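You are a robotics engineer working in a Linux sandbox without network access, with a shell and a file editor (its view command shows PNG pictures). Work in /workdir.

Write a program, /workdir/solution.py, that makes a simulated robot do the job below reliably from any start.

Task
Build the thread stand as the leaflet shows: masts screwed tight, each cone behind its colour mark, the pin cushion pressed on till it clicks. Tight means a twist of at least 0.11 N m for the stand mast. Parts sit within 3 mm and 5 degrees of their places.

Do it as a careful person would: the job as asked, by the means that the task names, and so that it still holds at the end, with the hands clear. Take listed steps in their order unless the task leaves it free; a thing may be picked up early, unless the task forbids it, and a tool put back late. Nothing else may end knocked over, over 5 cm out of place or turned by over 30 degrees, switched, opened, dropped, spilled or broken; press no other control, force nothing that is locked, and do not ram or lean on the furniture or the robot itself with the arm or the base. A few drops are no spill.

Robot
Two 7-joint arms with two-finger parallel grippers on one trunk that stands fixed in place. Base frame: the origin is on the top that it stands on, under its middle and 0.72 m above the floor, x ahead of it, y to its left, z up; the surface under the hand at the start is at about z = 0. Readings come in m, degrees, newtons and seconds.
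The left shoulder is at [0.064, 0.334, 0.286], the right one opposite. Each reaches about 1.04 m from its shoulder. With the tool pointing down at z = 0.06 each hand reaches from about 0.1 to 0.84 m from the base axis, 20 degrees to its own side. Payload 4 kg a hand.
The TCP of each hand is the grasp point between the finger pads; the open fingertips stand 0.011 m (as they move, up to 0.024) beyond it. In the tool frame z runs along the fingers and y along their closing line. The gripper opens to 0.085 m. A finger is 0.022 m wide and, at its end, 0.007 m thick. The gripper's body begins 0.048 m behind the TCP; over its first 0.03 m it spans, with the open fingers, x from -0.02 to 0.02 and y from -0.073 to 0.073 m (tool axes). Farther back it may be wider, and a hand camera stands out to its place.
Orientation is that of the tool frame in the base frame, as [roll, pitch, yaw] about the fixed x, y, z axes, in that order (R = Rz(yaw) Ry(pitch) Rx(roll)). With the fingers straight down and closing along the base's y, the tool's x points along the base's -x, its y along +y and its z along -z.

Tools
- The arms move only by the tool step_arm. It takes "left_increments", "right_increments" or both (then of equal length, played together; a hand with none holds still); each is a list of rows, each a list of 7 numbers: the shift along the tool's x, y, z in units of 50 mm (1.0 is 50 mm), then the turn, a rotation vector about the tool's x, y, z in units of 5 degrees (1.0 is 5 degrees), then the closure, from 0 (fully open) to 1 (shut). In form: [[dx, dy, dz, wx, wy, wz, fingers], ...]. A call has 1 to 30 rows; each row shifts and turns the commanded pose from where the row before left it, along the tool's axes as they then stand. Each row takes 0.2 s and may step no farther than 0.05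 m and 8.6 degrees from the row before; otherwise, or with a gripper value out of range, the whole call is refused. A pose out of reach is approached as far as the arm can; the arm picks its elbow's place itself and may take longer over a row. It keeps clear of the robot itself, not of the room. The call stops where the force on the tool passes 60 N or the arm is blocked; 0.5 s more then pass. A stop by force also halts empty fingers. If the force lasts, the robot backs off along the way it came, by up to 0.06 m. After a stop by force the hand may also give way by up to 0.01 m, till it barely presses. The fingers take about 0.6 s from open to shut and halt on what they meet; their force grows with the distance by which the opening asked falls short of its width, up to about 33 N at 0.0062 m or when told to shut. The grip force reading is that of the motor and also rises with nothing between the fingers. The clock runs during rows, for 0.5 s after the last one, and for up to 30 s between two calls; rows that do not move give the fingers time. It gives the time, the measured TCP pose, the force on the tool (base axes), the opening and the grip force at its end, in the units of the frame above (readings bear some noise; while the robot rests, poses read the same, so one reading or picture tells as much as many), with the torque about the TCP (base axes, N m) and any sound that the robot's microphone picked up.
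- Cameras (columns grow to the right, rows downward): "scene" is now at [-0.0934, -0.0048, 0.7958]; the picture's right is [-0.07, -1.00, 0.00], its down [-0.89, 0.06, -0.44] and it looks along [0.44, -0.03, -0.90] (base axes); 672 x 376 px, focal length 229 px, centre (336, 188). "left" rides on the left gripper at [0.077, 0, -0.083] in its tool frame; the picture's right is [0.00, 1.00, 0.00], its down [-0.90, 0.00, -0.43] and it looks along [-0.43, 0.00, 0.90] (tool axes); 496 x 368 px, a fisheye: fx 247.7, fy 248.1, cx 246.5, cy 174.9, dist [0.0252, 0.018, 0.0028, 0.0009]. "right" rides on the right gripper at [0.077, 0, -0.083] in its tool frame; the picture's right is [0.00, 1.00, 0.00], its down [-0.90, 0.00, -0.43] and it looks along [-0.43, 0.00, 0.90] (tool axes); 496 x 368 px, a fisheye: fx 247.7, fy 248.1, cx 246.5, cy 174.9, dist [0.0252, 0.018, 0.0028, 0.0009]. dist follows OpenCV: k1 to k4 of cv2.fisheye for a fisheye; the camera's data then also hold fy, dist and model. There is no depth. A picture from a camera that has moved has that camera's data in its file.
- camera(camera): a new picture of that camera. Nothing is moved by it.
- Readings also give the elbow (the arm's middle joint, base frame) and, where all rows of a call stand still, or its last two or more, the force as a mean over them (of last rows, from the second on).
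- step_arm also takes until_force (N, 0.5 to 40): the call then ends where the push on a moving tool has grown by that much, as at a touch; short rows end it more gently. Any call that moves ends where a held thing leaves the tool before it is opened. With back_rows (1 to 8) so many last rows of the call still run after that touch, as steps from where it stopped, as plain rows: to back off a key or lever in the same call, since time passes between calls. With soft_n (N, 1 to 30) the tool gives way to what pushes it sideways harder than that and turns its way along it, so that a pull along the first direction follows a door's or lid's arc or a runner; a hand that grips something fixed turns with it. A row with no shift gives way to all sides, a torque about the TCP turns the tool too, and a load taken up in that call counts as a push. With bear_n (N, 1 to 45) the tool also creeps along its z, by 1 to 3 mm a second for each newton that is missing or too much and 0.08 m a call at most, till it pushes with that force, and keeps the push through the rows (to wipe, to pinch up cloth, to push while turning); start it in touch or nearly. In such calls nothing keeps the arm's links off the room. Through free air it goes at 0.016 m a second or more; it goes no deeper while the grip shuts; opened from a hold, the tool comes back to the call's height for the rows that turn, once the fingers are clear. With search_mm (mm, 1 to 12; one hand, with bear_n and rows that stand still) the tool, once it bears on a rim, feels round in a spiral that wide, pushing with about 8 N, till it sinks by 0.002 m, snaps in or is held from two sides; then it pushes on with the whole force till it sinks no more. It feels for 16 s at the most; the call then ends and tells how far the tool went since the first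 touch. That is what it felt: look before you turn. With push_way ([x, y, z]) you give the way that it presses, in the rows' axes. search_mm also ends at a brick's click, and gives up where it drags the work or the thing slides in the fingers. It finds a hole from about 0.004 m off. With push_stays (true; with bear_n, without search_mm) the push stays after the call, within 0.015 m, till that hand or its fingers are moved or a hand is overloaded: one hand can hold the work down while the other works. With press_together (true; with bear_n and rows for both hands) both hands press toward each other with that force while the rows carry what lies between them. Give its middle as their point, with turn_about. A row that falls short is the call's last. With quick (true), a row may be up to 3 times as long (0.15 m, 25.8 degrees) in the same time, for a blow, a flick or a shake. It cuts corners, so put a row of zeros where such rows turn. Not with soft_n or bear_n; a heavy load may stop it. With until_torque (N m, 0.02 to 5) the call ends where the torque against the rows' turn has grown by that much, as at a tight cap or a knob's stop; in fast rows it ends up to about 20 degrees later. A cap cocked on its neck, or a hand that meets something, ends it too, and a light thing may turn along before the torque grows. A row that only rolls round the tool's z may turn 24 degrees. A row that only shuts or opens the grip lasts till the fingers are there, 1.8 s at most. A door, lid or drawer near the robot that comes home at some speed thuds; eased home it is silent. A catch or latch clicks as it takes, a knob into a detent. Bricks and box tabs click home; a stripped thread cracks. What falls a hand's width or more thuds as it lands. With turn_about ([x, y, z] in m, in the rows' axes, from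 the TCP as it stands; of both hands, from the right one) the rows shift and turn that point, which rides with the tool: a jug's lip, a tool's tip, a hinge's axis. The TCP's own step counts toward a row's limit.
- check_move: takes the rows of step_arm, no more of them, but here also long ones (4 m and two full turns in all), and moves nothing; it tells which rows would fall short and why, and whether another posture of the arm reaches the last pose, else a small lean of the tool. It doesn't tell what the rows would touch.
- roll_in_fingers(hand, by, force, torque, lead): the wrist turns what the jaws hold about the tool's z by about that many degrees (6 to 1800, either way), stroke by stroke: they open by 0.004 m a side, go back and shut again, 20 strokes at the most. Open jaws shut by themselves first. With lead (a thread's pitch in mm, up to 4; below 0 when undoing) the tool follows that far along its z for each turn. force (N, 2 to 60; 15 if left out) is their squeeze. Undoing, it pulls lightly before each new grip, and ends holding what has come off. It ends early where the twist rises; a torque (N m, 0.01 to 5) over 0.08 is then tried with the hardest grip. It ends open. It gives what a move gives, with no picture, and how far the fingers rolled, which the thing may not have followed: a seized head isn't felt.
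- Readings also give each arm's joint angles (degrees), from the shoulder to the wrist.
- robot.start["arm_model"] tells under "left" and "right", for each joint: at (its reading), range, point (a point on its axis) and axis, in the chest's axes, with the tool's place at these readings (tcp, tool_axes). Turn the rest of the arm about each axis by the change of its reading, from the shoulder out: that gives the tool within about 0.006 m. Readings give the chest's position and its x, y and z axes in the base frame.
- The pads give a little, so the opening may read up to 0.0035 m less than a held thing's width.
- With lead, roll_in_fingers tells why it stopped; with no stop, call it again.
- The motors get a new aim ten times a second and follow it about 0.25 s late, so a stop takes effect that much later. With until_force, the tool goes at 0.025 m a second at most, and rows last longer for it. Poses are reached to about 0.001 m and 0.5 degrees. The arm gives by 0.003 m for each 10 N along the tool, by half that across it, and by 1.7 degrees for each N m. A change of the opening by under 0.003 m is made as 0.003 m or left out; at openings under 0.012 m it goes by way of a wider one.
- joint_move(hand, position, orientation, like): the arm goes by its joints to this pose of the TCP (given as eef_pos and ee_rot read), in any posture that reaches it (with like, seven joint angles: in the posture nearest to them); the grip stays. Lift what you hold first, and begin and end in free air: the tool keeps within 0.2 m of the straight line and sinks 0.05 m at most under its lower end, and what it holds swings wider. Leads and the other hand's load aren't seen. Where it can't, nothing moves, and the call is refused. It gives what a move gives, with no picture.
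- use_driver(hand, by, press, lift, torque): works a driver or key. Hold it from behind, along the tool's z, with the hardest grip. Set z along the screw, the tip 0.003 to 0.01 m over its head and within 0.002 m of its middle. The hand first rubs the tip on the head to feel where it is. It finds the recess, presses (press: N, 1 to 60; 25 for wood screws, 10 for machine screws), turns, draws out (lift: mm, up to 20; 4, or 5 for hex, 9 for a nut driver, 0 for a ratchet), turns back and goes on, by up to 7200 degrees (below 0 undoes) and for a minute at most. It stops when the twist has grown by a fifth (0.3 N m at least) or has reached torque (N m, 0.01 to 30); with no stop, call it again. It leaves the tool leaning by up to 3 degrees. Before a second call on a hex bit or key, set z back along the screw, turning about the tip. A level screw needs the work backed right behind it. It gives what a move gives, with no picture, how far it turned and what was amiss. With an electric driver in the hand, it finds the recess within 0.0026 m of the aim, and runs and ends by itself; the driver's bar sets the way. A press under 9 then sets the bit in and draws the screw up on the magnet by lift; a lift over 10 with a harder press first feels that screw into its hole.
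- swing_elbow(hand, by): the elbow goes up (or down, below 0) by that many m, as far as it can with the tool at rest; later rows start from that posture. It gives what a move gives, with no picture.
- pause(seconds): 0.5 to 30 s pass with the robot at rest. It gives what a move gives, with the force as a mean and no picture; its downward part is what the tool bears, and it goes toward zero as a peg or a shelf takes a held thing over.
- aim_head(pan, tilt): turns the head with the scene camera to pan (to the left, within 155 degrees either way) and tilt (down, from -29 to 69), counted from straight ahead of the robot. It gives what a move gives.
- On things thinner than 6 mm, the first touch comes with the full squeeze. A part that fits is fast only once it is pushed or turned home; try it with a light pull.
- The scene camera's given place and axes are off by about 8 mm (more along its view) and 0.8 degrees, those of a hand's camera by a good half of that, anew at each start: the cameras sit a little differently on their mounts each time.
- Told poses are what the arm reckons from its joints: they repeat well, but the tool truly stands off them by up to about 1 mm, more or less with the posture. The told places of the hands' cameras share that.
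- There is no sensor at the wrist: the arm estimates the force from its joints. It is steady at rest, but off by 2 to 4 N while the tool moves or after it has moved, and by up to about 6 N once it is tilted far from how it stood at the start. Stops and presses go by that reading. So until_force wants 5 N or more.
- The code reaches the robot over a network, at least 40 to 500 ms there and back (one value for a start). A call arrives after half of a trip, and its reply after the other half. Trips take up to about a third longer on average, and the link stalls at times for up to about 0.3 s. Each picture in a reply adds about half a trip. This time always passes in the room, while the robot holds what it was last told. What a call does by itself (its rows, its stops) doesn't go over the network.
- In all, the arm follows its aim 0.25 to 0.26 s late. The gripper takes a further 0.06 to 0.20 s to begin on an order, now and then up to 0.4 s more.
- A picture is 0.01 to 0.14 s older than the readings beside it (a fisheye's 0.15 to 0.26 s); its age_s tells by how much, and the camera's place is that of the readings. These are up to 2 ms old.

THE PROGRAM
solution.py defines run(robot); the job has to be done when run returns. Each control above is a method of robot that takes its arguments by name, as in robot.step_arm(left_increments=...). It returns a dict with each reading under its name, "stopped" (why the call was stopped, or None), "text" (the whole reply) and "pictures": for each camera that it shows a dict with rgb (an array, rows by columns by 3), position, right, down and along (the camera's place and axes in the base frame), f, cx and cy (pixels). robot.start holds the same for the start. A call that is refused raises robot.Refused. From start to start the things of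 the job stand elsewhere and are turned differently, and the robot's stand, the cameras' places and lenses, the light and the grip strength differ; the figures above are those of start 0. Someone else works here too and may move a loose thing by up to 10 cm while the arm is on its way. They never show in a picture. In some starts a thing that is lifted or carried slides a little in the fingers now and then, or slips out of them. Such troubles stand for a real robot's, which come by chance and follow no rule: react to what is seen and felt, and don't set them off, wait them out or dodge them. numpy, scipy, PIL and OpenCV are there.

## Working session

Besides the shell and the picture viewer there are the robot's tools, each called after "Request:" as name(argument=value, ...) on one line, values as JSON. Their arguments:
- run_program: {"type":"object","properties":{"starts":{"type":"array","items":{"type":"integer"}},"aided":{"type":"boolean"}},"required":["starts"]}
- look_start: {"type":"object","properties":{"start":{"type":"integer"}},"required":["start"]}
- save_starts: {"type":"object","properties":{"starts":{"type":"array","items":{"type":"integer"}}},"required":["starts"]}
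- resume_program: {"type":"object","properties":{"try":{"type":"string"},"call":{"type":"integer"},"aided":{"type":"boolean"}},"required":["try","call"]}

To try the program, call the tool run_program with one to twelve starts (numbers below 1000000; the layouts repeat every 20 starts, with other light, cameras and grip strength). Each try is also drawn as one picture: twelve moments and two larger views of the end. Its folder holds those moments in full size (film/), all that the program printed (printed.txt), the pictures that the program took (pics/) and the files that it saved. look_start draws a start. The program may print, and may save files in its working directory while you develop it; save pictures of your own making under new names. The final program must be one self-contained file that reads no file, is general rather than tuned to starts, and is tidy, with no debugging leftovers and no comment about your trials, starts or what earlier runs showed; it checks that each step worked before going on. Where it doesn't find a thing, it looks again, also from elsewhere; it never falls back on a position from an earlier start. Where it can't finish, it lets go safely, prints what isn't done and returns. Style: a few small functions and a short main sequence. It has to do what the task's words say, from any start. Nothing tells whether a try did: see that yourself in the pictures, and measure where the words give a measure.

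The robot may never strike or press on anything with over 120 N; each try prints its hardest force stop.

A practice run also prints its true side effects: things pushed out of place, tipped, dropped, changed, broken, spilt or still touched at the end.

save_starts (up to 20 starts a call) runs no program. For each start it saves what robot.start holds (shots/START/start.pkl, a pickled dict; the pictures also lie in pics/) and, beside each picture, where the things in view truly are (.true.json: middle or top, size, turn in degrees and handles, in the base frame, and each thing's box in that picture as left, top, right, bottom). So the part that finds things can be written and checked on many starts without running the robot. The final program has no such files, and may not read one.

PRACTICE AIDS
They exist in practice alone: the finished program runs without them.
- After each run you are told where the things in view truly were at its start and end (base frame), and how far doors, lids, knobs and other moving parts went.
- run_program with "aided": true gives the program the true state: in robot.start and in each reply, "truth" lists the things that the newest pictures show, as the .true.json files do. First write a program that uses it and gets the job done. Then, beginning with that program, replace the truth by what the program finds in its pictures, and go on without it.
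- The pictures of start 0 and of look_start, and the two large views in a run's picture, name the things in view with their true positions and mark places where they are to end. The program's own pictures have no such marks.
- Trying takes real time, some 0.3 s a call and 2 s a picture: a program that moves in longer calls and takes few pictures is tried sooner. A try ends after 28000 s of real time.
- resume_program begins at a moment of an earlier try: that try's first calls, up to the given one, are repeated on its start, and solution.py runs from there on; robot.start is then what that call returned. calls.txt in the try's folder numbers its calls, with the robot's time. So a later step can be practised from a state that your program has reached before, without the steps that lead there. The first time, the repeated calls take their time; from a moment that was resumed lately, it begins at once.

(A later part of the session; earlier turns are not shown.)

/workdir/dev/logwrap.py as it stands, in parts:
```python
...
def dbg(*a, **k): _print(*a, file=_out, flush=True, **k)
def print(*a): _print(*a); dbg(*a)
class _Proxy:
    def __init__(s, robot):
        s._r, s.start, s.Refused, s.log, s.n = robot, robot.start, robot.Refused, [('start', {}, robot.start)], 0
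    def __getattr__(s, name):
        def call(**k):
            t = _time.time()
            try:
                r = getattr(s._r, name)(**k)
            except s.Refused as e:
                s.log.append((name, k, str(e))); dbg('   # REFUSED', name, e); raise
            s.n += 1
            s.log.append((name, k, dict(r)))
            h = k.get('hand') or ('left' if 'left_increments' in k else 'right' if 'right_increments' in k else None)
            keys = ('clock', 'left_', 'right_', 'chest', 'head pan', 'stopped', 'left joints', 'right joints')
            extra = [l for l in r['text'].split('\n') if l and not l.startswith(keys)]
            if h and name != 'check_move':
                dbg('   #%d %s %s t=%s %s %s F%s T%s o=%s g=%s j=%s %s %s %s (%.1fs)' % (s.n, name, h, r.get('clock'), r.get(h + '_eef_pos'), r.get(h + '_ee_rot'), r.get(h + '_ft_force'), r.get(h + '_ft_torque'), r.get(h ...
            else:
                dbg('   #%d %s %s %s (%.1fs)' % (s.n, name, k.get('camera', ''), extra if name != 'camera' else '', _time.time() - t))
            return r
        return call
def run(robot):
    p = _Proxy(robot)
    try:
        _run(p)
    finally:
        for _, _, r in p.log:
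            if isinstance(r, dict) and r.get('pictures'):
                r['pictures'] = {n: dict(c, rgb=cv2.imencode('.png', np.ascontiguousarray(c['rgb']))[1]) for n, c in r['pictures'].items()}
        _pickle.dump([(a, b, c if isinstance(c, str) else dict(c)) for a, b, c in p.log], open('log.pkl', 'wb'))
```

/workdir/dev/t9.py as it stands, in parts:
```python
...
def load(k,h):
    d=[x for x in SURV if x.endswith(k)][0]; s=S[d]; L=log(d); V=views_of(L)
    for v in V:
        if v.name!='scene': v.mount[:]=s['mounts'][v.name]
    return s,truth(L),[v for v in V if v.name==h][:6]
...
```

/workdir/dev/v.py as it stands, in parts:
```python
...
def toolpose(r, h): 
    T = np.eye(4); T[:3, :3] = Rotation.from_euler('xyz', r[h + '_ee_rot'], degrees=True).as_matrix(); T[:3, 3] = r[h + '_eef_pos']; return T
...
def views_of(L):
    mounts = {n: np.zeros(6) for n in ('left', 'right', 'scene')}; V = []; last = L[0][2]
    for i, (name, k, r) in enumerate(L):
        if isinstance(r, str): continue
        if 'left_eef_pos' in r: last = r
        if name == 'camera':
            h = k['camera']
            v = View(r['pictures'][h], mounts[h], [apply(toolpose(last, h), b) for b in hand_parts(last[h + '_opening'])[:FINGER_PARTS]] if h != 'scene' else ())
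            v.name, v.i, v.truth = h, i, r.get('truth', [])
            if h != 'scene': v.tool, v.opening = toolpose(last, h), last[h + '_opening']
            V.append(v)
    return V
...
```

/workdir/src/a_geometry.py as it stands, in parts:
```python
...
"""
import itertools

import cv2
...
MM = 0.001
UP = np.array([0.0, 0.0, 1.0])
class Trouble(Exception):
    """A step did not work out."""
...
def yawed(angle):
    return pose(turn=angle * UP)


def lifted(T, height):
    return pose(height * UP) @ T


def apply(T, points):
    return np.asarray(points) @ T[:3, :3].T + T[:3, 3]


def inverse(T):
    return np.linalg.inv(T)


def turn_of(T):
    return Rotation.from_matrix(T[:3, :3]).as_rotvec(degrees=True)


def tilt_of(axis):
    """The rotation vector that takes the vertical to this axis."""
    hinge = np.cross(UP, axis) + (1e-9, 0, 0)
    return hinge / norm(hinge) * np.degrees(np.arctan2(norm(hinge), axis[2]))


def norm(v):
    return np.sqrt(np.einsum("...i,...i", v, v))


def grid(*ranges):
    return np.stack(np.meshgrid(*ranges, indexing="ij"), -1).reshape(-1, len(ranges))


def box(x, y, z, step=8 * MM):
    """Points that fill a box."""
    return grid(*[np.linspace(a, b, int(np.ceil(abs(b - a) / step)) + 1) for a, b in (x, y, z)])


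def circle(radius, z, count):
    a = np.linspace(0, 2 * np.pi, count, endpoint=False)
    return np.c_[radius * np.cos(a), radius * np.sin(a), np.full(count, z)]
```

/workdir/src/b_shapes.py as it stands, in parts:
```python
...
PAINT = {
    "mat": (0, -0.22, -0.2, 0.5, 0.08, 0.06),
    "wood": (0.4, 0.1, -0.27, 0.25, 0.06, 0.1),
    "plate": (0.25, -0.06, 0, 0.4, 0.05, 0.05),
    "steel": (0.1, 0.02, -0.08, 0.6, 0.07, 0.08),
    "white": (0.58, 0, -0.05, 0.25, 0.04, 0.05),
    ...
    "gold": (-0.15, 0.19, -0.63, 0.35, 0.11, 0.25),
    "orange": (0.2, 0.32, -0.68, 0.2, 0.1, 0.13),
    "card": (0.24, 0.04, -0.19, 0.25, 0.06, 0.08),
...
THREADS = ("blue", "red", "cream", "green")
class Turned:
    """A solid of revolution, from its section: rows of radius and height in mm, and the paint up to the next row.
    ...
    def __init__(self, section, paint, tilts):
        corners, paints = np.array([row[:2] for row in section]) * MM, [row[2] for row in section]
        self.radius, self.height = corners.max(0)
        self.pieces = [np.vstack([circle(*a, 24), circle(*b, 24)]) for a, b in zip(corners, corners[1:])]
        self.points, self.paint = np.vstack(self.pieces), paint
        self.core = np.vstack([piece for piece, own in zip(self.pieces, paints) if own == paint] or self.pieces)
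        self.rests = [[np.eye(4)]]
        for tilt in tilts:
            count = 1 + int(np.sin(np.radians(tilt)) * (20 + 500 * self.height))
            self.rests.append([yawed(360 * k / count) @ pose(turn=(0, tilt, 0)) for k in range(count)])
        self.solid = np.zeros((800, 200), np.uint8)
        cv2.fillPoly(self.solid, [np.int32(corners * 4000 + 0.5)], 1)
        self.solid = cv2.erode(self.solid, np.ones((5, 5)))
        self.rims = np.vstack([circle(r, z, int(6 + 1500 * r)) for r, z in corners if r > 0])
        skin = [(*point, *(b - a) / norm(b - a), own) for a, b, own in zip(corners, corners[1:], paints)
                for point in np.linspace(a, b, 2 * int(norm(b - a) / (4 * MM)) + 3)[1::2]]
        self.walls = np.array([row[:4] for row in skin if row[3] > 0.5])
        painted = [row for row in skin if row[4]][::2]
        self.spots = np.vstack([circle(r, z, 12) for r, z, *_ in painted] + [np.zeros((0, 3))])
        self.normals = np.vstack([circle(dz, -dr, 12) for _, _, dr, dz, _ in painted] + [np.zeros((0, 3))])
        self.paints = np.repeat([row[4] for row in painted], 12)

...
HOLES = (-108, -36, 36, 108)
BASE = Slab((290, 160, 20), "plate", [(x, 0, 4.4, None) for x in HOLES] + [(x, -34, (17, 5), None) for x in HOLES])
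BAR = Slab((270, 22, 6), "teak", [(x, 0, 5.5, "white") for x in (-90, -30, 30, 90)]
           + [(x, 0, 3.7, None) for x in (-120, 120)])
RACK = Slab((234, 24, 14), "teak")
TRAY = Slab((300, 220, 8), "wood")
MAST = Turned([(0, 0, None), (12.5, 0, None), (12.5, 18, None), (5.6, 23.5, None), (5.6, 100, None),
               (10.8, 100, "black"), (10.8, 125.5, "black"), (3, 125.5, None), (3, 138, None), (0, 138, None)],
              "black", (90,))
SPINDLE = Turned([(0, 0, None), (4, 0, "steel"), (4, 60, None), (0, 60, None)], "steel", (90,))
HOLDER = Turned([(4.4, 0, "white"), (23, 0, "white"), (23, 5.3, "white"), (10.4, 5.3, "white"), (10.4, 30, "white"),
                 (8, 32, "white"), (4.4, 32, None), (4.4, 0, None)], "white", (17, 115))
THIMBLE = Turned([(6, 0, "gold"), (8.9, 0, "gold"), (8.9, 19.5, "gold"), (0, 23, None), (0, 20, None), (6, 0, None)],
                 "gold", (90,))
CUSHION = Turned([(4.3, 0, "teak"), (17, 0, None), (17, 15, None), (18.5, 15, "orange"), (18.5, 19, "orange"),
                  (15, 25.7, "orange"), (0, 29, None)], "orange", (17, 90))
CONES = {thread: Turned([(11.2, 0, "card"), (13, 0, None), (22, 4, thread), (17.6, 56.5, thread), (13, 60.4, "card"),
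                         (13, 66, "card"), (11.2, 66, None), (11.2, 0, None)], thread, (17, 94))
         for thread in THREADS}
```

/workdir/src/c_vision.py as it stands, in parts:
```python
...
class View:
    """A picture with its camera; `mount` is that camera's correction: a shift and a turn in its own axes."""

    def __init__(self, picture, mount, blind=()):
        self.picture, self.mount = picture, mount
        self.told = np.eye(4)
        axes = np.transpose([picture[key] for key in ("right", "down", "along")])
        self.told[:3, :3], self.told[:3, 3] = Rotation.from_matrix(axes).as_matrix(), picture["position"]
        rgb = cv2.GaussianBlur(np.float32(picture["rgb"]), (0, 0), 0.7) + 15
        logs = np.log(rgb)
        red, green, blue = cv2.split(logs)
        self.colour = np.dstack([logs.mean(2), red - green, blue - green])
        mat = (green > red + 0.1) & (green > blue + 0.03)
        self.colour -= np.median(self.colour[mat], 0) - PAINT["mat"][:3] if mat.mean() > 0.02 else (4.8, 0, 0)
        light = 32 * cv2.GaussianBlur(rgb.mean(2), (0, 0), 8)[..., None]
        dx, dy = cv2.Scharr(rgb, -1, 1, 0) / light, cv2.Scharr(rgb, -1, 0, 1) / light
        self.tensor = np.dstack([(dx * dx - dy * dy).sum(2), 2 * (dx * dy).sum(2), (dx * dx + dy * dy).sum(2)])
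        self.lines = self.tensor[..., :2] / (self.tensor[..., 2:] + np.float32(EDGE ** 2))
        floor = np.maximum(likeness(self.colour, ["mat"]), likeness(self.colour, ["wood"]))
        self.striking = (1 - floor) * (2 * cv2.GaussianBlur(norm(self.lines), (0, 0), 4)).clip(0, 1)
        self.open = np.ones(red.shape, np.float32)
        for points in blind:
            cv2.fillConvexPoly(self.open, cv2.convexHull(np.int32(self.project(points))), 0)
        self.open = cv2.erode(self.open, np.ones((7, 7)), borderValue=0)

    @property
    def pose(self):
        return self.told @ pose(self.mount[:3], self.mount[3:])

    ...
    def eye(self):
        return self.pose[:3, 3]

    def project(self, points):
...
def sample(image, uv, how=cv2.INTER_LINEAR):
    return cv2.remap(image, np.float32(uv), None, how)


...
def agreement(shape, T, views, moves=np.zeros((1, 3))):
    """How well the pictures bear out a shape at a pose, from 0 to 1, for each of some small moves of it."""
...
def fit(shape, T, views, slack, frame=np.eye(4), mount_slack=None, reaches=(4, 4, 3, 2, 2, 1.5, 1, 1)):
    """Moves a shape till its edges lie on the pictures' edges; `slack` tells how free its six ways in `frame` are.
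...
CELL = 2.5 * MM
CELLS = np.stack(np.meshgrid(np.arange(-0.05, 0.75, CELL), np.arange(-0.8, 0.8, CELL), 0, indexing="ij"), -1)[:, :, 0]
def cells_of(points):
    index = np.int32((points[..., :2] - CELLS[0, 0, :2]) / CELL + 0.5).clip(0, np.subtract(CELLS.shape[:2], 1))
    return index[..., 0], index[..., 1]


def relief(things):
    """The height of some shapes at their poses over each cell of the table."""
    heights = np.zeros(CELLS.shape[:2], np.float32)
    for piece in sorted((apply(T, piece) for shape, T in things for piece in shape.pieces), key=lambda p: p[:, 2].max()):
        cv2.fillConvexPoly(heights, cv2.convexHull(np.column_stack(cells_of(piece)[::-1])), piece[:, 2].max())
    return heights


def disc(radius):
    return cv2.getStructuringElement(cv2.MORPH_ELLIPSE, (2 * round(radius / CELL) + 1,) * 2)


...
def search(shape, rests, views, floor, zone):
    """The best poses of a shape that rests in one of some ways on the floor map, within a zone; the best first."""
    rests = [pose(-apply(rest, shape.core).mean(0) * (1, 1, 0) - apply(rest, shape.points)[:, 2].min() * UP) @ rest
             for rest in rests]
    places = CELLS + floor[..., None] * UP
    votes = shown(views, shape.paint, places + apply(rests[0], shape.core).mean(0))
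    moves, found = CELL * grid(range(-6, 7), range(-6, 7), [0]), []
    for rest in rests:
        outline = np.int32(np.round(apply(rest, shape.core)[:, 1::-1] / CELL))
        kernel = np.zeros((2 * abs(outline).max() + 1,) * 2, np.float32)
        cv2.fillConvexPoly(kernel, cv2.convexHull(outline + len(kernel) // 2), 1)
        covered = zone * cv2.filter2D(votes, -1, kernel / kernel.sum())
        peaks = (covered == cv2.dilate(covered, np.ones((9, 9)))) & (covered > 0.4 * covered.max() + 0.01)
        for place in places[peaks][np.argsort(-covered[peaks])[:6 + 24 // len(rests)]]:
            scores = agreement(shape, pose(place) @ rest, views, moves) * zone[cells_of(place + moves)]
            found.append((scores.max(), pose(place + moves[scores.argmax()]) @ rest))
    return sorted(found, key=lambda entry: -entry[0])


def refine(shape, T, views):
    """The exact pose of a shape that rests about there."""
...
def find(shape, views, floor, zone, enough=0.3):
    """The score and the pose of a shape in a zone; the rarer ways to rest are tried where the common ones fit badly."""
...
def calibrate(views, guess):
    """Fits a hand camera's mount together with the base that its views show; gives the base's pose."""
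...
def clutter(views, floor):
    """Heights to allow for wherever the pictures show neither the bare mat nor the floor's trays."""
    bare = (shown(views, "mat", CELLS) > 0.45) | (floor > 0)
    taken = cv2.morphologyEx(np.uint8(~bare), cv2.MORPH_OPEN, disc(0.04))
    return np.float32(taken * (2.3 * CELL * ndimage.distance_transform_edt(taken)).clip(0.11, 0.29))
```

View /tmp/s.png

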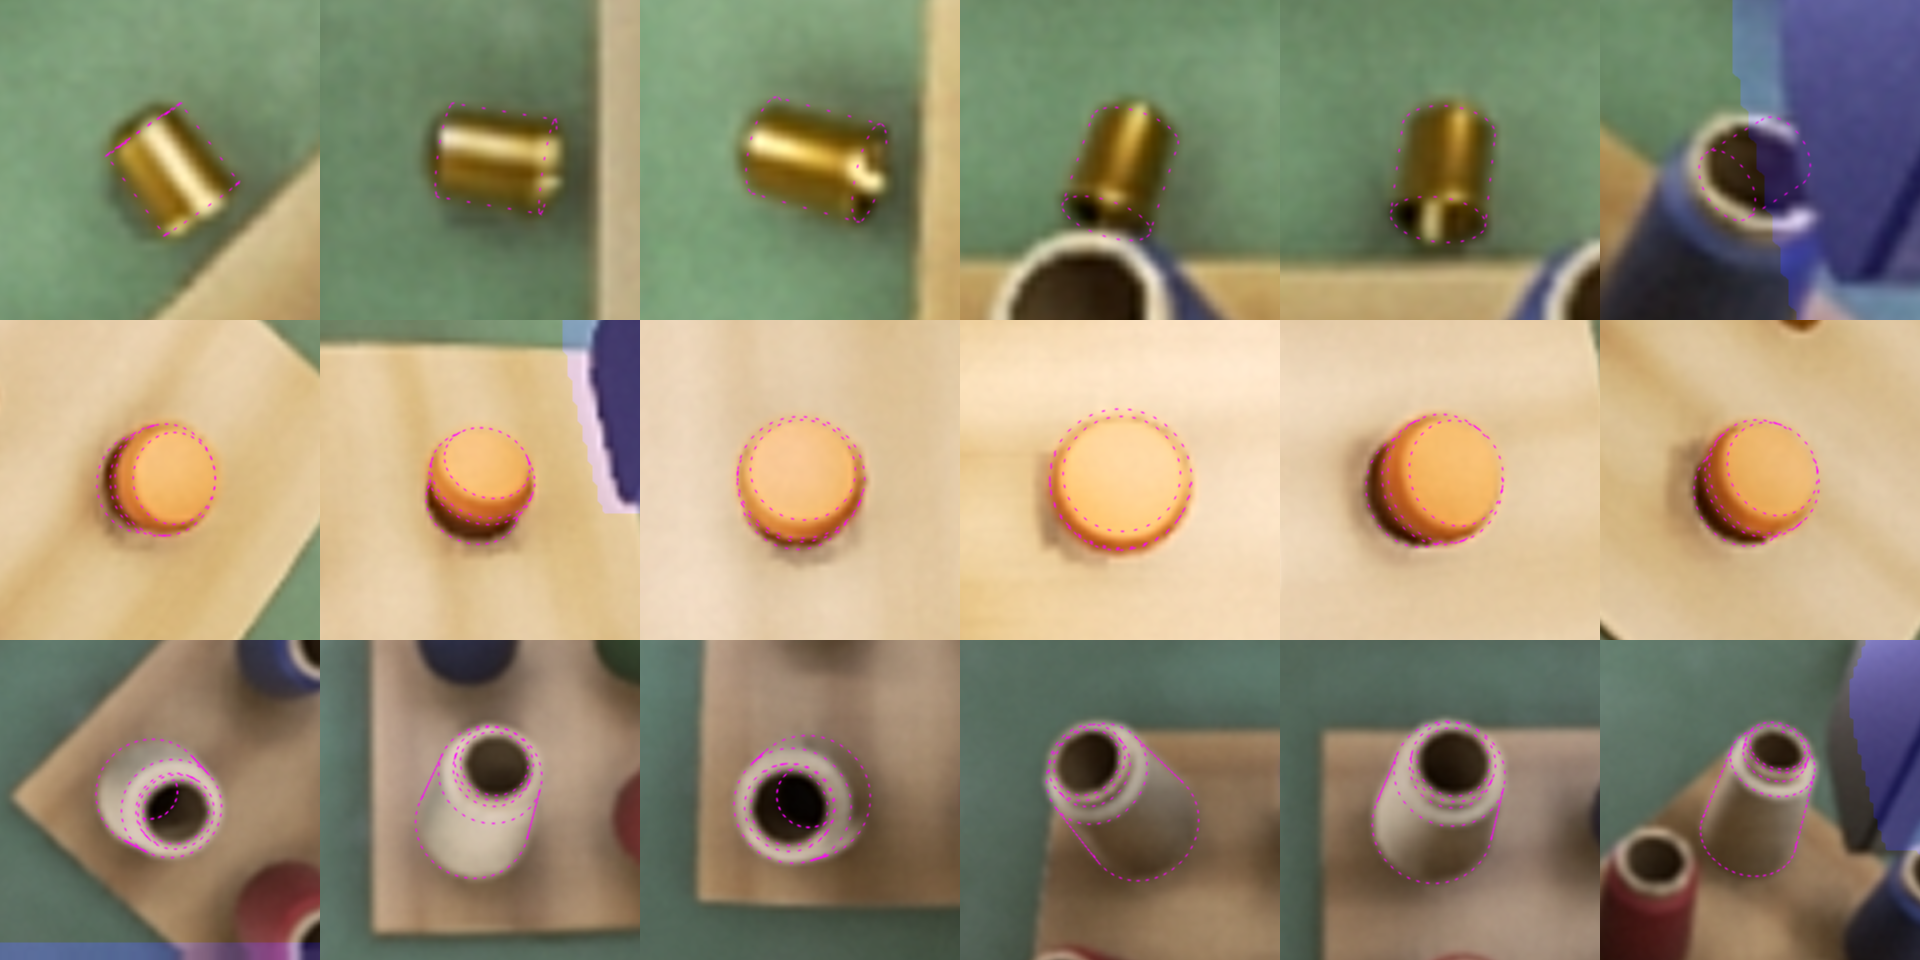

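```bash
cd /workdir; python3 - <<'E'
s=open('src/b_shapes.py').read()
s=s.replace('''"orange": (0.2, 0.32, -0.68, 0.2, 0.1, 0.13)''','''"orange": (0.2, 0.3, -0.62, 0.25, 0.1, 0.17)''')
s=s.replace('''THIMBLE = Turned([(6, 0, "gold"), (8.9, 0, "gold"), (8.9, 19.5, "gold"), (0, 23, None), (0, 20, None), (6, 0, None)],
                 "gold", (90,))''','''THIMBLE = Turned([(7.5, 0, None), (8.9, 0, "gold"), (8.9, 19.5, "gold"), (0, 23, None), (0, 19, None), (7.5, 0, None)],
                 "gold", (90,))''')
s=s.replace("if row[3] > 0.5]","if row[3] > 0.3]")
open('src/b_shapes.py','w').write(s)
s=open('src/c_vision.py').read()
s=s.replace("def __init__(self, picture, mount, blind=()):","def __init__(self, picture, mount):")
s=s.replace('''        self.open = np.ones(red.shape, np.float32)
        for points in blind:
            cv2.fillConvexPoly(self.open, cv2.convexHull(np.int32(self.project(points))), 0)
        self.open = cv2.erode(self.open, np.ones((7, 7)), borderValue=0)
''','''        self.open = np.pad(np.ones_like(red[3:-3, 3:-3]), 3)

    def behind(self, pieces):
        """The same view without what these convex clouds of points hide."""
        view, mask = copy.copy(self), np.ones_like(self.open)
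        for points in pieces:
            cv2.fillConvexPoly(mask, cv2.convexHull(np.int32(self.project(points))), 0)
        view.open = self.open * cv2.erode(mask, np.ones((7, 7)))
        return view
''')
s=s.replace("(covered > 0.4 * covered.max() + 0.01)","(covered > 0.2 * covered.max() + 0.01)")
open('src/c_vision.py','w').write(s)
s=open('src/a_geometry.py').read()
s=s.replace("import itertools\n","import copy\nimport itertools\n")
open('src/a_geometry.py','w').write(s)
s=open('dev/v.py').read()
s=s.replace("v = View(r['pictures'][h], mounts[h], [apply(toolpose(last, h), b) for b in hand_parts(last[h + '_opening'])[:FINGER_PARTS]] if h != 'scene' else ())","v = View(r['pictures'][h], mounts[h]).behind([apply(toolpose(last, h), b) for b in fingers(last[h + '_opening'])] if h != 'scene' else ())")
open('dev/v.py','w').write(s)
E
cat > src/d_hand.py <<'E'


# ---------------------------------------------------------------- the arms

STROKE = 0.085
UPPER_ARM, FOREARM, WRIST = 0.4208, 0.3143, 0.3095
DOWN = np.diag([-1.0, 1, -1, 1])
HAND_BODY = np.vstack([box((-0.055, -0.03), (-0.02, 0.02), (-0.125, -0.085)),
                       box((0.03, 0.102), (-0.022, 0.022), (-0.117, -0.072)),
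                       box((0.04, 0.085), (-0.045, 0.045), (-0.175, -0.135))]
                      + [circle(0.04 if z > -0.13 else 0.046, z, 32) for z in np.arange(-0.36, -0.09, 0.013)])


def fingertip(opening):
    """How far the fingertips stand beyond the TCP."""
    return np.sqrt(0.0571 ** 2 - (opening / 2 - 0.005) ** 2) - 0.0321


def fingers(opening):
    """The fingers and the palm as convex clouds of points in the tool's frame."""
    y, z = opening / 2, fingertip(opening)
    pad = np.vstack([box((-0.011, 0.011), (y, y + 0.008), (z - 0.0375, z), 4 * MM),
                     box((-0.011, 0.011), (y + 0.015,) * 2, (z - 0.0375, z - 0.02))])
    knuckle = box((-0.018, 0.018), (y + 0.003, y + 0.032), (z - 0.06, z - 0.041))
    link = box((-0.018, 0.018), (0.012, 0.066 + 0.25 * y), (-0.095, -0.05))
    palm = box((-0.02, 0.03), (-0.03, 0.03), (-0.1, -0.06))
    return [piece * (1, side, 1) for piece in (pad, knuckle, link) for side in (1, -1)] + [palm]


def hand(opening):
    return np.vstack(fingers(opening) + [HAND_BODY])


def line(start, goal, step, turn=8.0):
    """Poses on the straight way to a goal, in even steps."""
    shift, swing = goal[:3, 3] - start[:3, 3], turn_of(goal @ inverse(start))
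    count = int(max(norm(shift) / step, norm(swing) / turn)) + 1
    return [pose(start[:3, 3] + k * shift, k * swing) @ pose(-start[:3, 3]) @ start
            for k in np.arange(1, count + 1) / count]


class Arm:
    """One arm with its gripper, its camera and its last readings."""

    def __init__(self, robot, name):
        self.robot, self.name, self.side = robot, name, 1 if name == "left" else -1
        self.shoulder = np.add(robot.start["chest position"], (0.064, 0.334 * self.side, 0))
        self.rest = pose((0.33, 0.46 * self.side, 0.33), 135 * self.side * UP) @ DOWN
        self.mount, self.closure = np.zeros(6), 0.0
        self.held = self.hold = None
        self.read(robot.start)

    def read(self, reply):
        self.reply, self.tool = reply, pose(reply[f"{self.name}_eef_pos"])
        self.tool[:3, :3] = Rotation.from_euler("xyz", reply[f"{self.name}_ee_rot"], degrees=True).as_matrix()
        self.opening, self.twist = reply[f"{self.name}_opening"], reply[f"{self.name}_ft_torque"][2]
        self.force = np.array(reply[f"{self.name}_ft_force"])

    def view(self):
        picture = self.robot.camera(camera=self.name)["pictures"][self.name]
        return View(picture, self.mount).behind([apply(self.tool, piece) for piece in fingers(self.opening)])

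    def split(self, T):
        """A tool pose as the wrist's place from the shoulder, the tool's tilt, and its yaw within the wrist's range."""
        wrist, tilt = T[:3, 3] - WRIST * T[:3, 2] - self.shoulder, tilt_of(-T[:3, 2])
        bearing = np.degrees(np.arctan2(wrist[1], wrist[0]))
        return np.r_[wrist, tilt, (turn_of(pose(turn=-tilt) @ T @ DOWN)[2] - bearing) % 360 + bearing]

    def join(self, state):
        return pose(self.shoulder + state[:3], state[3:6]) @ yawed(state[6]) @ DOWN @ pose(WRIST * UP)

    def posture(self, T):
        """The joint angles for a tool pose with the elbow up, the elbow's place, and the span from shoulder to wrist."""
        wrist = T[:3, 3] - WRIST * T[:3, 2] - self.shoulder
        span, bearing = norm(wrist), np.arctan2(wrist[1], wrist[0])
        rise = np.arccos(np.clip((UPPER_ARM ** 2 + span ** 2 - FOREARM ** 2) / (2 * UPPER_ARM * span), -1, 1))
        bend = np.arccos(np.clip((span ** 2 - UPPER_ARM ** 2 - FOREARM ** 2) / (2 * UPPER_ARM * FOREARM), -1, 1))
        dip = np.arccos(wrist[2] / span) - rise
        upper, fore = Rotation.from_euler("ZY", [(bearing, dip), (bearing, dip + bend)]).as_matrix()
        M = fore.T @ T[:3, :3]
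        angles = [-self.side * bearing, dip, 0, bend, self.side * np.arctan2(M[1, 2], M[0, 2]),
                  np.arccos(M[2, 2]), self.side * np.arctan2(-M[2, 1], M[2, 0])]
        return np.degrees(angles), self.shoulder + UPPER_ARM * upper[:, 2], span

    def strain(self, T):
        """How near a tool pose takes the arm to its limits: little at ease, infinite beyond them."""
        angles, _, span = self.posture(T)
        winding = self.split(T)[6] + self.side * angles[0]
        room = np.array([(span - 0.255) / 0.02, (0.72 - span) / 0.03, (100 - abs(angles[0])) / 15,
                         (90 - abs(angles[4])) / 20, (48 - abs(angles[5] - 64)) / 8,
                         (150 - abs(angles[6])) / 20, (150 - abs(winding - 180)) / 10])
        return 1.5 * np.exp(-room).sum() if room.min() > 0 else np.inf

    def rows(self, poses):
        steps = [inverse(a) @ b for a, b in zip([self.tool] + poses, poses)]
        return [np.r_[step[:3, 3] / 0.05, turn_of(step) / 5, self.closure].tolist() for step in steps]

    def follow(self, poses, **limits):
        """Takes the tool through these poses; tells whether it was stopped on the way."""
        rows = self.rows(poses)
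        for first in range(0, len(rows), 30):
            self.read(self.robot.step_arm(**{f"{self.name}_increments": rows[first:first + 30]}, **limits))
            if self.reply["stopped"]:
                return True
        return False

    def move(self, goal, step=0.02):
        """A straight move through free air."""
        self.arrive(line(self.tool, goal, step))

    def arrive(self, poses):
        self.follow(poses + poses[-1:] * 2)
        if norm(self.tool[:3, 3] - poses[-1][:3, 3]) > 0.012:
            raise Trouble(f"the {self.name} arm did not get where it should")

    def feel(self, goal, step, force):
        """A straight move that ends at a touch; tells whether there was one."""
        return self.follow(line(self.tool, goal, step), until_force=force)

    def grip(self, opening):
        self.closure = float(np.clip(1 - opening / STROKE, 0, 1))
        self.follow([self.tool])

    def jump(self, T):
        """Goes by the joints to a pose in free air, and ends with the elbow up."""
        self.read(self.robot.joint_move(hand=self.name, position=T[:3, 3].tolist(), like=self.posture(T)[0].tolist(),
                                        orientation=Rotation.from_matrix(T[:3, :3]).as_euler("xyz", True).tolist()))

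    def route(self, stops):
        """Poses through these states of `split`; the wrist swings round the shoulder where it would cut too near."""
        poses = [self.join(stops[0])]
        for a, b in zip(stops, stops[1:]):
            for state in np.linspace(a, b, int(max(norm((b - a)[:3]) / 0.035, norm((b - a)[3:]) / 7)) + 2)[1:]:
                state[:2] *= max(1, min(norm(a[:2]), norm(b[:2]), 0.3) / norm(state[:2]))
                poses.append(self.join(state))
        return poses

    def travel(self, goal, heights):
        """Goes up, across and down to a goal, with the hand and what it holds over a map of heights."""
        cloud = np.vstack([hand(self.opening)] + ([apply(self.hold, self.held.shape.points)] if self.held else []))
        start, end = self.split(self.tool), self.split(goal)
        hub = np.r_[0.3, -0.2 * self.side, start[2], 0, 0, 0]
        for stops in ([start, end], [start, np.r_[hub, start[6]], np.r_[hub, end[6]], end]):
            poses = self.route(stops)
            level = max(T[2, 3] + max(0, sunk(apply(T, cloud), heights) + 0.015) for T in poses)
            if level < 0.5:
                break
        else:
            raise Trouble(f"the {self.name} hand has no free way")
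        corners = [lifted(T, level - T[2, 3]) for T in poses[:1] + poses + poses[-1:]] + [goal]
        self.arrive([T for a, b in zip([self.tool] + corners, corners) for T in line(a, b, 0.04)])


def sunk(points, heights):
    """How deep the deepest of some points lies under a map of heights."""
    return (heights[cells_of(points)] - points[:, 2]).max()
E
cat > src/e_job.py <<'E'


# ---------------------------------------------------------------- the parts and the table

class Part:
    """A part of the stand: its seat on the base, how deep it goes on, and how wide and how low it is gripped (in mm)."""

    def __init__(self, name, shape, seat, depth, width, low):
        self.name, self.shape, self.seat = name, shape, pose(np.array(seat) * MM)
        self.depth, self.width, self.low = depth * MM, width * MM, low * MM
        self.gape = self.width + 18 * MM
        self.spins = range(0, 360, 180 if shape is BAR else 10)
        self.T, self.placed = None, False

    def grasp(self, lean):
        """The tool's pose on the part, leaning about the line along which the fingers close."""
        tip = self.low + 0.011 * abs(np.sin(np.radians(lean)))
        return pose(tip * UP, (0, lean, 0)) @ DOWN @ pose(-fingertip(self.width) * UP)


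def parts_list(marks):
    """The parts in the leaflet's order, given the colours of the marks."""
    return ([Part("mast", MAST, (x, 60, 25), 7, 22, 92) for x in (-120, 120)]
            + [Part("spindle", SPINDLE, (x, 0, 6), 14, 8, 33) for x in HOLES]
            + [Part("cone holder", HOLDER, (x, 0, 20), 46, 21, 9) for x in HOLES]
            + [Part("thimble", THIMBLE, (72, -58, 20), 16, 18, 5), Part("pin cushion", CUSHION, (-72, -58, 20), 10, 37, 9)]
            + [Part(f"{mark} cone", CONES[mark], (x, 0, 25), 41, 38.5, 31) for x, mark in zip(HOLES, marks)]
            + [Part("guide bar", BAR, (0, 60, 146), 12, 22, -4)])


def read_marks(views, base):
    """The threads' colours in the order of the marks on the base."""
    hues = []
    for x in HOLES:
        spots = apply(base, box((x - 12, x + 12), (-36, -32), (20, 20), 4) * MM)
        pixels = [(view, view.project(spots)[None]) for view in views]
        hues.append(np.median(np.vstack([sample(view.colour, uv)[sample(view.open, uv) > 0.9] for view, uv in pixels]), 0))
    return min(itertools.permutations(THREADS),
               key=lambda order: sum(norm(hue[1:] - PAINT[thread][1:3]) ** 2 for hue, thread in zip(hues, order)))


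def level(T):
    """The nearest pose that stands flat on the table."""
    return pose((*T[:2, 3], 0), np.degrees(np.arctan2(T[1, 0], T[0, 0])) * UP)


class Table:
    """What stands where."""

    def __init__(self, arms):
        self.base, self.parts, self.trays, self.racks = np.eye(4), [], [], []
        self.robot = np.float32(CELLS[..., 0] > 0.625)
        for foot in [arm.shoulder for arm in arms] + [np.zeros(3)]:
            self.robot[norm(CELLS[..., :2] - foot[:2]) < 0.055] = 1
        self.clutter = np.zeros_like(self.robot)

    def where(self, part):
        return self.base @ part.seat if part.placed else part.T

    def things(self, but=None):
        """Shapes and poses of the things about, without one part and what that is seated on."""
        others = [part for part in self.parts if part is not but and self.where(part) is not None]
        return self.racks + [(part.shape, self.where(part)) for part in others
                             if not (but and part.placed and norm(part.seat[:2, 3] - but.seat[:2, 3]) < MM)]

    def floor(self):
        return relief(self.trays + [(BASE, self.base)])

    def heights(self, but=None):
        return np.max([relief(self.things(but)), self.clutter, self.robot], 0)

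    def airspace(self):
        return cv2.dilate(np.maximum(self.heights(), self.floor()), disc(0.015))

    def zone(self, shape):
        """Where a part that is sought may be."""
        return cv2.dilate(self.heights(), disc(0.005)) == 0

    def unhidden(self, view, point=None, but=None):
        """A view without what other things hide, of those in front of a point."""
        far = np.inf if point is None else norm(point - view.eye)
        pieces = [apply(T, piece) for shape, T in self.things(but) for piece in shape.pieces]
        return view.behind([piece for piece in pieces if norm(piece.mean(0) - view.eye) < far])


MARGINS = ((0.0025, np.inf), (0.005, 6), (0.01, 3), (0.015, 1), (0.025, 0.4))


class Judge:
    """Rates tool poses for handling a part, by the arm's ease and the hand's room."""

    def __init__(self, table, part):
        heights, self.part, self.cloud = table.heights(but=part), part, hand(part.gape)
        self.maps = [(cv2.dilate(np.where(heights > 0, heights + margin, -1), disc(margin)), cost) for margin, cost in MARGINS]
        self.maps.append((cv2.dilate(table.floor(), disc(CELL)) + MM, np.inf))

    def cost(self, arm, T):
        cost = max(arm.strain(T), arm.strain(lifted(T, 0.12)))
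        if cost < np.inf:
            points = apply(T, self.cloud)
            cells = cells_of(points)
            cost += sum(fine for heights, fine in self.maps if (heights[cells] > points[:, 2]).any())
        return cost

    def best(self, arm, T, grasp):
        """The cost and the grasp for the best spin about the part's axis, with the part at this pose."""
        grasps = [yawed(spin) @ grasp for spin in self.part.spins]
        costs = np.array([self.cost(arm, T @ grasp) for grasp in grasps])
        costs += 0.2 * (np.roll(costs, 1).clip(0, 6) + np.roll(costs, -1).clip(0, 6)) * (len(costs) > 2)
        return costs.min(), grasps[costs.argmin()]


# ---------------------------------------------------------------- the work

class Builder:
    def __init__(self, robot):
        self.robot, self.arms = robot, [Arm(robot, "left"), Arm(robot, "right")]
        self.table, self.busy = Table(self.arms), None

    def travel(self, arm, goal):
        """Takes a hand to a pose, once the other is out of its way."""
        if self.busy not in (None, arm):
            self.park(self.busy)
        self.busy = arm
        arm.travel(goal, self.table.airspace())

    def park(self, arm):
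        arm.travel(arm.rest, self.table.airspace())
        self.straighten(arm)
        self.busy = None

    def straighten(self, arm):
        """Brings the elbow back up where it has wandered off."""
        if norm(arm.reply[f"{arm.name}_elbow"] - arm.posture(arm.tool)[1]) > 0.06:
            arm.move(lifted(arm.tool, max(0, 0.33 - arm.tool[2, 3])), 0.04)
            arm.jump(arm.tool)

    def look(self, arm, x, y, z, yaw):
        self.travel(arm, pose((x, y, z), yaw * UP) @ DOWN)
        return arm.view()

    def overview(self, arm):
        spots = ((0.33, 0.14, 0.28, 45), (0.42, 0.3, 0.26, 90), (0.26, 0.3, 0.26, 90), (0.28, 0.3, 0.28, 180),
                 (0.42, 0.38, 0.28, 180), (0.33, 0.46, 0.33, 135))
        return [self.look(arm, x, y * arm.side, z, yaw * arm.side) for x, y, z, yaw in spots]

    def survey(self):
        """Calibrates the hands' cameras on the base and finds the trays and the parts."""
        table, flat, sights = self.table, np.zeros_like(self.table.robot), {}
        for arm in self.arms:
            arm.jump(arm.rest)
        self.robot.aim_head(pan=0, tilt=64)
        scene = View(self.robot.camera(camera="scene")["pictures"]["scene"], np.zeros(6))
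        middle = (abs(CELLS[..., 0] - 0.3) < 0.2) & (abs(CELLS[..., 1]) < 0.35)
        table.base = search(BASE, sum(BASE.rests, []), [scene], flat, middle)[0][1]
        close = []
        for arm in self.arms:
            x, y = max(table.base[0, 3], 0.26), table.base[1, 3]
            views = [self.look(arm, x, y + shift * arm.side, z, yaw * arm.side)
                     for shift, z, yaw in ((-0.05, 0.21, 200), (0.04, 0.23, 135), (-0.05, 0.21, 70), (0.04, 0.23, 5))]
            score, table.base = calibrate(views, table.base)
            dbg('calibrated', arm.name, round(score, 2), arm.mount.round(4), table.base[:2, 3])
            sights[arm], close = self.overview(arm), close + views
            table.trays.append((TRAY, level(find(TRAY, sights[arm], flat, arm.side * CELLS[..., 1] > 0.05, 0.2)[1])))
        table.clutter = clutter([scene] + close + sum(sights.values(), []), table.floor())
        table.parts = parts_list(read_marks(close, table.base))
        left, right = self.arms
        for part in sorted(table.parts, key=lambda part: -part.shape.radius):
            if part.shape is not SPINDLE:
                arm = left if part.shape in (BAR, HOLDER) else right
                score, part.T = find(part.shape, sights[arm], table.floor() + 0.008 * (part.shape is BAR), table.zone(part.shape))
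                dbg('found', part.name, round(score, 2), part.T[:3, 3].round(4), tilt_of(part.T[:3, 2]).round())
            if part.shape is BAR:
                rack = find(RACK, sights[left], table.floor(), table.zone(RACK))[1]
                table.racks.append((RACK, rack))
        for part, x in zip([part for part in table.parts if part.shape is SPINDLE], (-0.105, -0.035, 0.035, 0.105)):
            part.T = refine(SPINDLE, pose(apply(rack, (x, 0, 0))), sights[left])

    def plan(self, part):
        """The arm and the grasp that serve best both where a part lies and at its seat."""
        judge, best = Judge(self.table, part), (np.inf, None, None)
        for lean, arm in itertools.product(sorted(range(-60, 61, 10), key=abs), self.arms):
            cost = (lean / 18) ** 2 + 2 * (arm.side * part.T[1, 3] < 0)
            if cost < best[0]:
                taking, grasp = judge.best(arm, part.T, part.grasp(lean))
                if cost + taking < best[0]:
                    setting = judge.best(arm, self.table.base @ part.seat, grasp)[0]
                    dbg('      option', arm.name, lean, round(taking, 2), round(setting, 2))
                    best = min(best, (cost + taking + setting, arm, grasp), key=lambda entry: entry[0])
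        if best[1] is None:
            raise Trouble(f"no hand can take the {part.name} to its seat")
        return best[1:]

    def sharpen(self, arm, part):
        """Takes a close look at a part and corrects its pose."""
        view = self.table.unhidden(arm.view(), apply(part.T, part.shape.core.mean(0)), but=part)
        moves = grid(*[np.arange(-5, 5.1) * MM] * 2, [0])
        T = pose(moves[agreement(part.shape, part.T, [view], moves).argmax()]) @ part.T
        T = refine(part.shape, T, [view])
        score = agreement(part.shape, T, [view])[0]
        dbg('   sharpen', part.name, round(score, 2), ((T - part.T)[:3, 3] / MM).round(1), tilt_of(T[:3, 2]).round(1))
        note('sharpen', part, arm, T)
        if score < 0.15:
            part.T = None
            raise Trouble(f"the {part.name} is not where it was")
        part.T = T

    def pick(self, arm, part, grasp):
        rise = apply(part.T, part.shape.points)[:, 2].max() + 0.02 - apply(part.T @ grasp, hand(part.gape))[:, 2].min()
        self.straighten(arm)
        arm.grip(part.gape)
        self.travel(arm, lifted(part.T @ grasp, rise))
        self.sharpen(arm, part)
        arm.move(lifted(part.T @ grasp, rise - 0.012))
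        if arm.feel(part.T @ grasp, 5 * MM, 10):
            raise Trouble(f"the fingers met something at the {part.name}")
        arm.grip(0)
        if abs(arm.opening - part.width) > 4 * MM:
            raise Trouble(f"the fingers missed the {part.name}")
        arm.held, arm.hold, part.T = part, inverse(arm.tool) @ part.T, None
        arm.move(lifted(arm.tool, 0.03), 0.008)

    def align(self, arm, part, height):
        """Looks at the held part and at the base, and moves the part to a height over its seat; gives that seat."""
        for _ in range(4):
            if arm.opening < part.width - 5 * MM:
                arm.held = None
                raise Trouble(f"the {part.name} slipped out of the fingers")
            view = arm.view()
            T = fit(part.shape, arm.tool @ arm.hold, [view], (0.001, 0.0007, 0.003, 0.5, 2, 0.3), arm.tool,
                    reaches=(8, 6, 4, 3, 2, 2, 1.5, 1, 1))
            behind = self.table.unhidden(view).behind([apply(T, piece) for piece in part.shape.pieces])
            base = fit(BASE, self.table.base, [behind], (0.005, 0.005, 0.0015, 0.2, 0.2, 2), reaches=(10, 8, 6, 4, 3, 2, 2, 1.5, 1, 1))
            change = inverse(arm.hold) @ inverse(arm.tool) @ T
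            arm.hold, self.table.base = inverse(arm.tool) @ T, level(base)
            seat = pose(apply(base, part.seat[:3, 3])) @ yawed(turn_of(self.table.base)[2])
            goal = lifted(seat, height) @ yawed(nearest_spin(part, inverse(seat) @ T)) @ inverse(arm.hold)
            off = norm((T - seat)[:2, 3]) + part.shape.radius * np.radians(norm(turn_of(goal @ inverse(arm.tool))))
            dbg('   align', part.name, 'score', agreement(part.shape, T, [view]).round(2), agreement(BASE, base, [behind]).round(2),
                'hold change', (change[:3, 3] / MM).round(1), turn_of(change).round(1), 'off', ((T - seat)[:3, 3] / MM).round(2), 'base z', round(base[2, 3] / MM, 1))
            note('align', part, arm, T, base)
            arm.move(goal)
            if off < 0.5 * MM:
                break
        return seat

    def insert(self, arm, part):
        hover = part.depth + 6 * MM
        cost, grasp = Judge(self.table, part).best(arm, self.table.base @ part.seat, self.upright(arm))
        self.travel(arm, lifted(self.table.base @ part.seat @ grasp, hover + 6 * MM))
        for _ in range(3):
            seat = self.align(arm, part, hover)
            arm.feel(lifted(arm.tool, -hover - 5 * MM), 2 * MM, 6)
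            short = (arm.tool @ arm.hold - seat)[2, 3]
            dbg('   insert', part.name, 'short', round(short / MM, 1), arm.force)
            arm.view(); note('inserted', part, arm, arm.tool @ arm.hold)
            if short < 0.45 * min(part.depth, 0.014) + 3 * MM * (part.shape is CUSHION):
                break
            arm.move(lifted(arm.tool, hover - short), 0.008)
        else:
            raise Trouble(f"the {part.name} does not go on its seat")
        if part.shape is CUSHION:
            arm.feel(lifted(arm.tool, -0.02), 2 * MM, 25)
            dbg('   push', arm.reply['text'])
            arm.move(lifted(arm.tool, 0.004))
        arm.grip(part.gape)
        arm.held, part.placed = None, True
        self.withdraw(arm, part)

    def withdraw(self, arm, part):
        top = apply(self.table.where(part), part.shape.points)[:, 2].max()
        arm.move(lifted(arm.tool, top + 0.02 - apply(arm.tool, hand(arm.opening))[:, 2].min()), 0.015)

    def upright(self, arm):
        return inverse(arm.hold)

    def check(self, arm, part):
        view = arm.view()
        self.table.base = level(fit(BASE, self.table.base, [self.table.unhidden(view)], (0.005, 0.005, 0.0015, 0.2, 0.2, 2), reaches=(10, 8, 6, 4, 3, 2, 2, 1.5, 1, 1)))
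        seat = self.table.where(part)
        view = self.table.unhidden(view, apply(seat, part.shape.core.mean(0)), but=part)
        T = fit(part.shape, seat, [view], (0.002, 0.002, 0.003, 2, 2, 1))
        dbg('   check', part.name, agreement(part.shape, T, [view]).round(2), ((T - seat)[:3, 3] / MM).round(1), turn_of(T @ inverse(seat)).round(1))
        note('check', part, arm, T, self.table.base)

    def screw(self, part):
        """Turns a mast down its stud, stroke by stroke, till the twist shows that it is tight."""
        judge, options = Judge(self.table, part), []
        for arm in self.arms:
            costs = [judge.cost(arm, self.table.where(part) @ yawed(spin) @ part.grasp(0)) for spin in part.spins]
            for first, count in itertools.product(range(36), (12, 9, 6)):
                options.append((max(costs[(first - k) % 36] for k in range(count + 1)) + 18 / count + (arm is not self.busy),
                                arm, 10 * first, 10 * count))
        cost, arm, spin, stroke = min(options, key=lambda option: option[0])
        dbg('   screw', arm.name, spin, stroke, cost)
        grasp = yawed(spin) @ part.grasp(0)
        arm.grip(part.gape)
        self.travel(arm, lifted(self.table.where(part) @ grasp, 0.066))
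        self.check(arm, part)
        arm.move(lifted(self.table.where(part) @ grasp, 0.054))
        if arm.feel(self.table.where(part) @ grasp, 5 * MM, 10):
            raise Trouble("the fingers met something at the mast")
        for k in range(2400 // stroke):
            start = arm.tool
            arm.grip(0)
            turns = [start @ pose(1.25 * MM * turn / 360 * UP, turn * UP) for turn in range(15, stroke + 1, 15)]
            arm.follow(turns)
            twist = arm.twist
            arm.grip(part.width + 8 * MM)
            dbg('   stroke', k, round(twist, 3), round(arm.twist, 3))
            if abs(twist - arm.twist) > 0.13:
                break
            arm.follow(line(arm.tool, lifted(start, -1.25 * MM * stroke / 360), 0.01, 23))
        part.seat[2, 3] = BASE.height
        arm.grip(part.gape)
        self.withdraw(arm, part)
        self.check(arm, part)

    def press(self, arm, part):
        """Presses the pin cushion home with the shut fingers."""
        judge = Judge(self.table, part)
        top = pose((part.shape.height + fingertip(0)) * UP) @ DOWN
        cost, arm, grasp = min(((cost + 2 * (arm is not self.busy), arm, grasp) for arm in self.arms
                                for cost, grasp in [judge.best(arm, self.table.where(part), top)]), key=lambda option: option[0])
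        arm.grip(0)
        self.travel(arm, lifted(self.table.where(part) @ grasp, 0.025))
        arm.feel(self.table.where(part) @ grasp @ pose(0.004 * UP), 2 * MM, 6)
        for k in range(9):
            arm.follow(line(arm.tool, lifted(arm.tool, -2.5 * MM), 2 * MM))
            dbg('   press', arm.tool[2, 3], arm.force)
            if norm(arm.force) > 45:
                break
        arm.follow(line(arm.tool, lifted(arm.tool, 0.05), 0.01))
        arm.grip(part.gape)
        self.check(arm, part)

    def install(self, part):
        dbg('== ', part.name)
        arm, grasp = self.plan(part)
        self.pick(arm, part, grasp)
        self.insert(arm, part)
        self.check(arm, part)
        if part.shape is MAST:
            self.screw(part)
        if part.shape is CUSHION:
            self.press(arm, part)


def nearest_spin(part, T):
    """The turn about its axis that a part at this pose over its seat is to keep."""
    spin = turn_of(pose(turn=-tilt_of(T[:3, 2])) @ T)[2]
    return 180 * round(spin / 180) if part.shape is BAR else spin


def run(robot):
    builder = Builder(robot)
    builder.survey()
    for part in builder.table.parts:
        try:
            builder.install(part)
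        except Trouble as trouble:
            print("Not done:", trouble)
            arm = builder.busy
            arm.grip(part.gape)
            arm.held = None
            arm.move(lifted(arm.tool, 0.08))
    builder.park(builder.busy)
E
python3 - <<'E'
s=open('/workdir/dev/logwrap.py').read()
s=s.replace('''class _Proxy:''','''_notes = []
def note(what, part, arm, T, base=None):
    _notes.append(dict(what=what, name=part.name, arm=arm.name, T=T.copy(), base=None if base is None else base.copy(), seat=part.seat.copy(), tool=arm.tool.copy(), mount=arm.mount.copy(), i=len(_p.log) - 1))
class _Proxy:''')
s=s.replace('''    p = _Proxy(robot)
''','''    global _p
    p = _p = _Proxy(robot)
''')
s+='''        _pickle.dump(_notes, open('notes.pkl', 'wb'))
'''
open('/workdir/dev/logwrap.py','w').write(s)
E
cat > build.sh <<'E'
#!/bin/bash
cd /workdir; cat src/[a-z]_*.py dev/logwrap.py > solution.py; python3 -c "import ast;ast.parse(open('/workdir/solution.py').read())"
E
chmod +x build.sh; ./build.sh; python3 -c "
import pickle; s=pickle.load(open('/workdir/shots/0/start.pkl','rb')); print(list(s))"
```

```text
['stopped', 'text', 'clock', 'left_eef_pos', 'left_ee_rot', 'left_ft_force', 'left_ft_torque', 'left_opening', 'left_gripper_force', 'left_joint angles', 'left_elbow', 'right_eef_pos', 'right_ee_rot', 'right_ft_force', 'right_ft_torque', 'right_opening', 'right_gripper_force', 'right_joint angles', 'right_elbow', 'chest position', 'chest axes', 'head pan, tilt', 'pictures', 'arm_model']
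```

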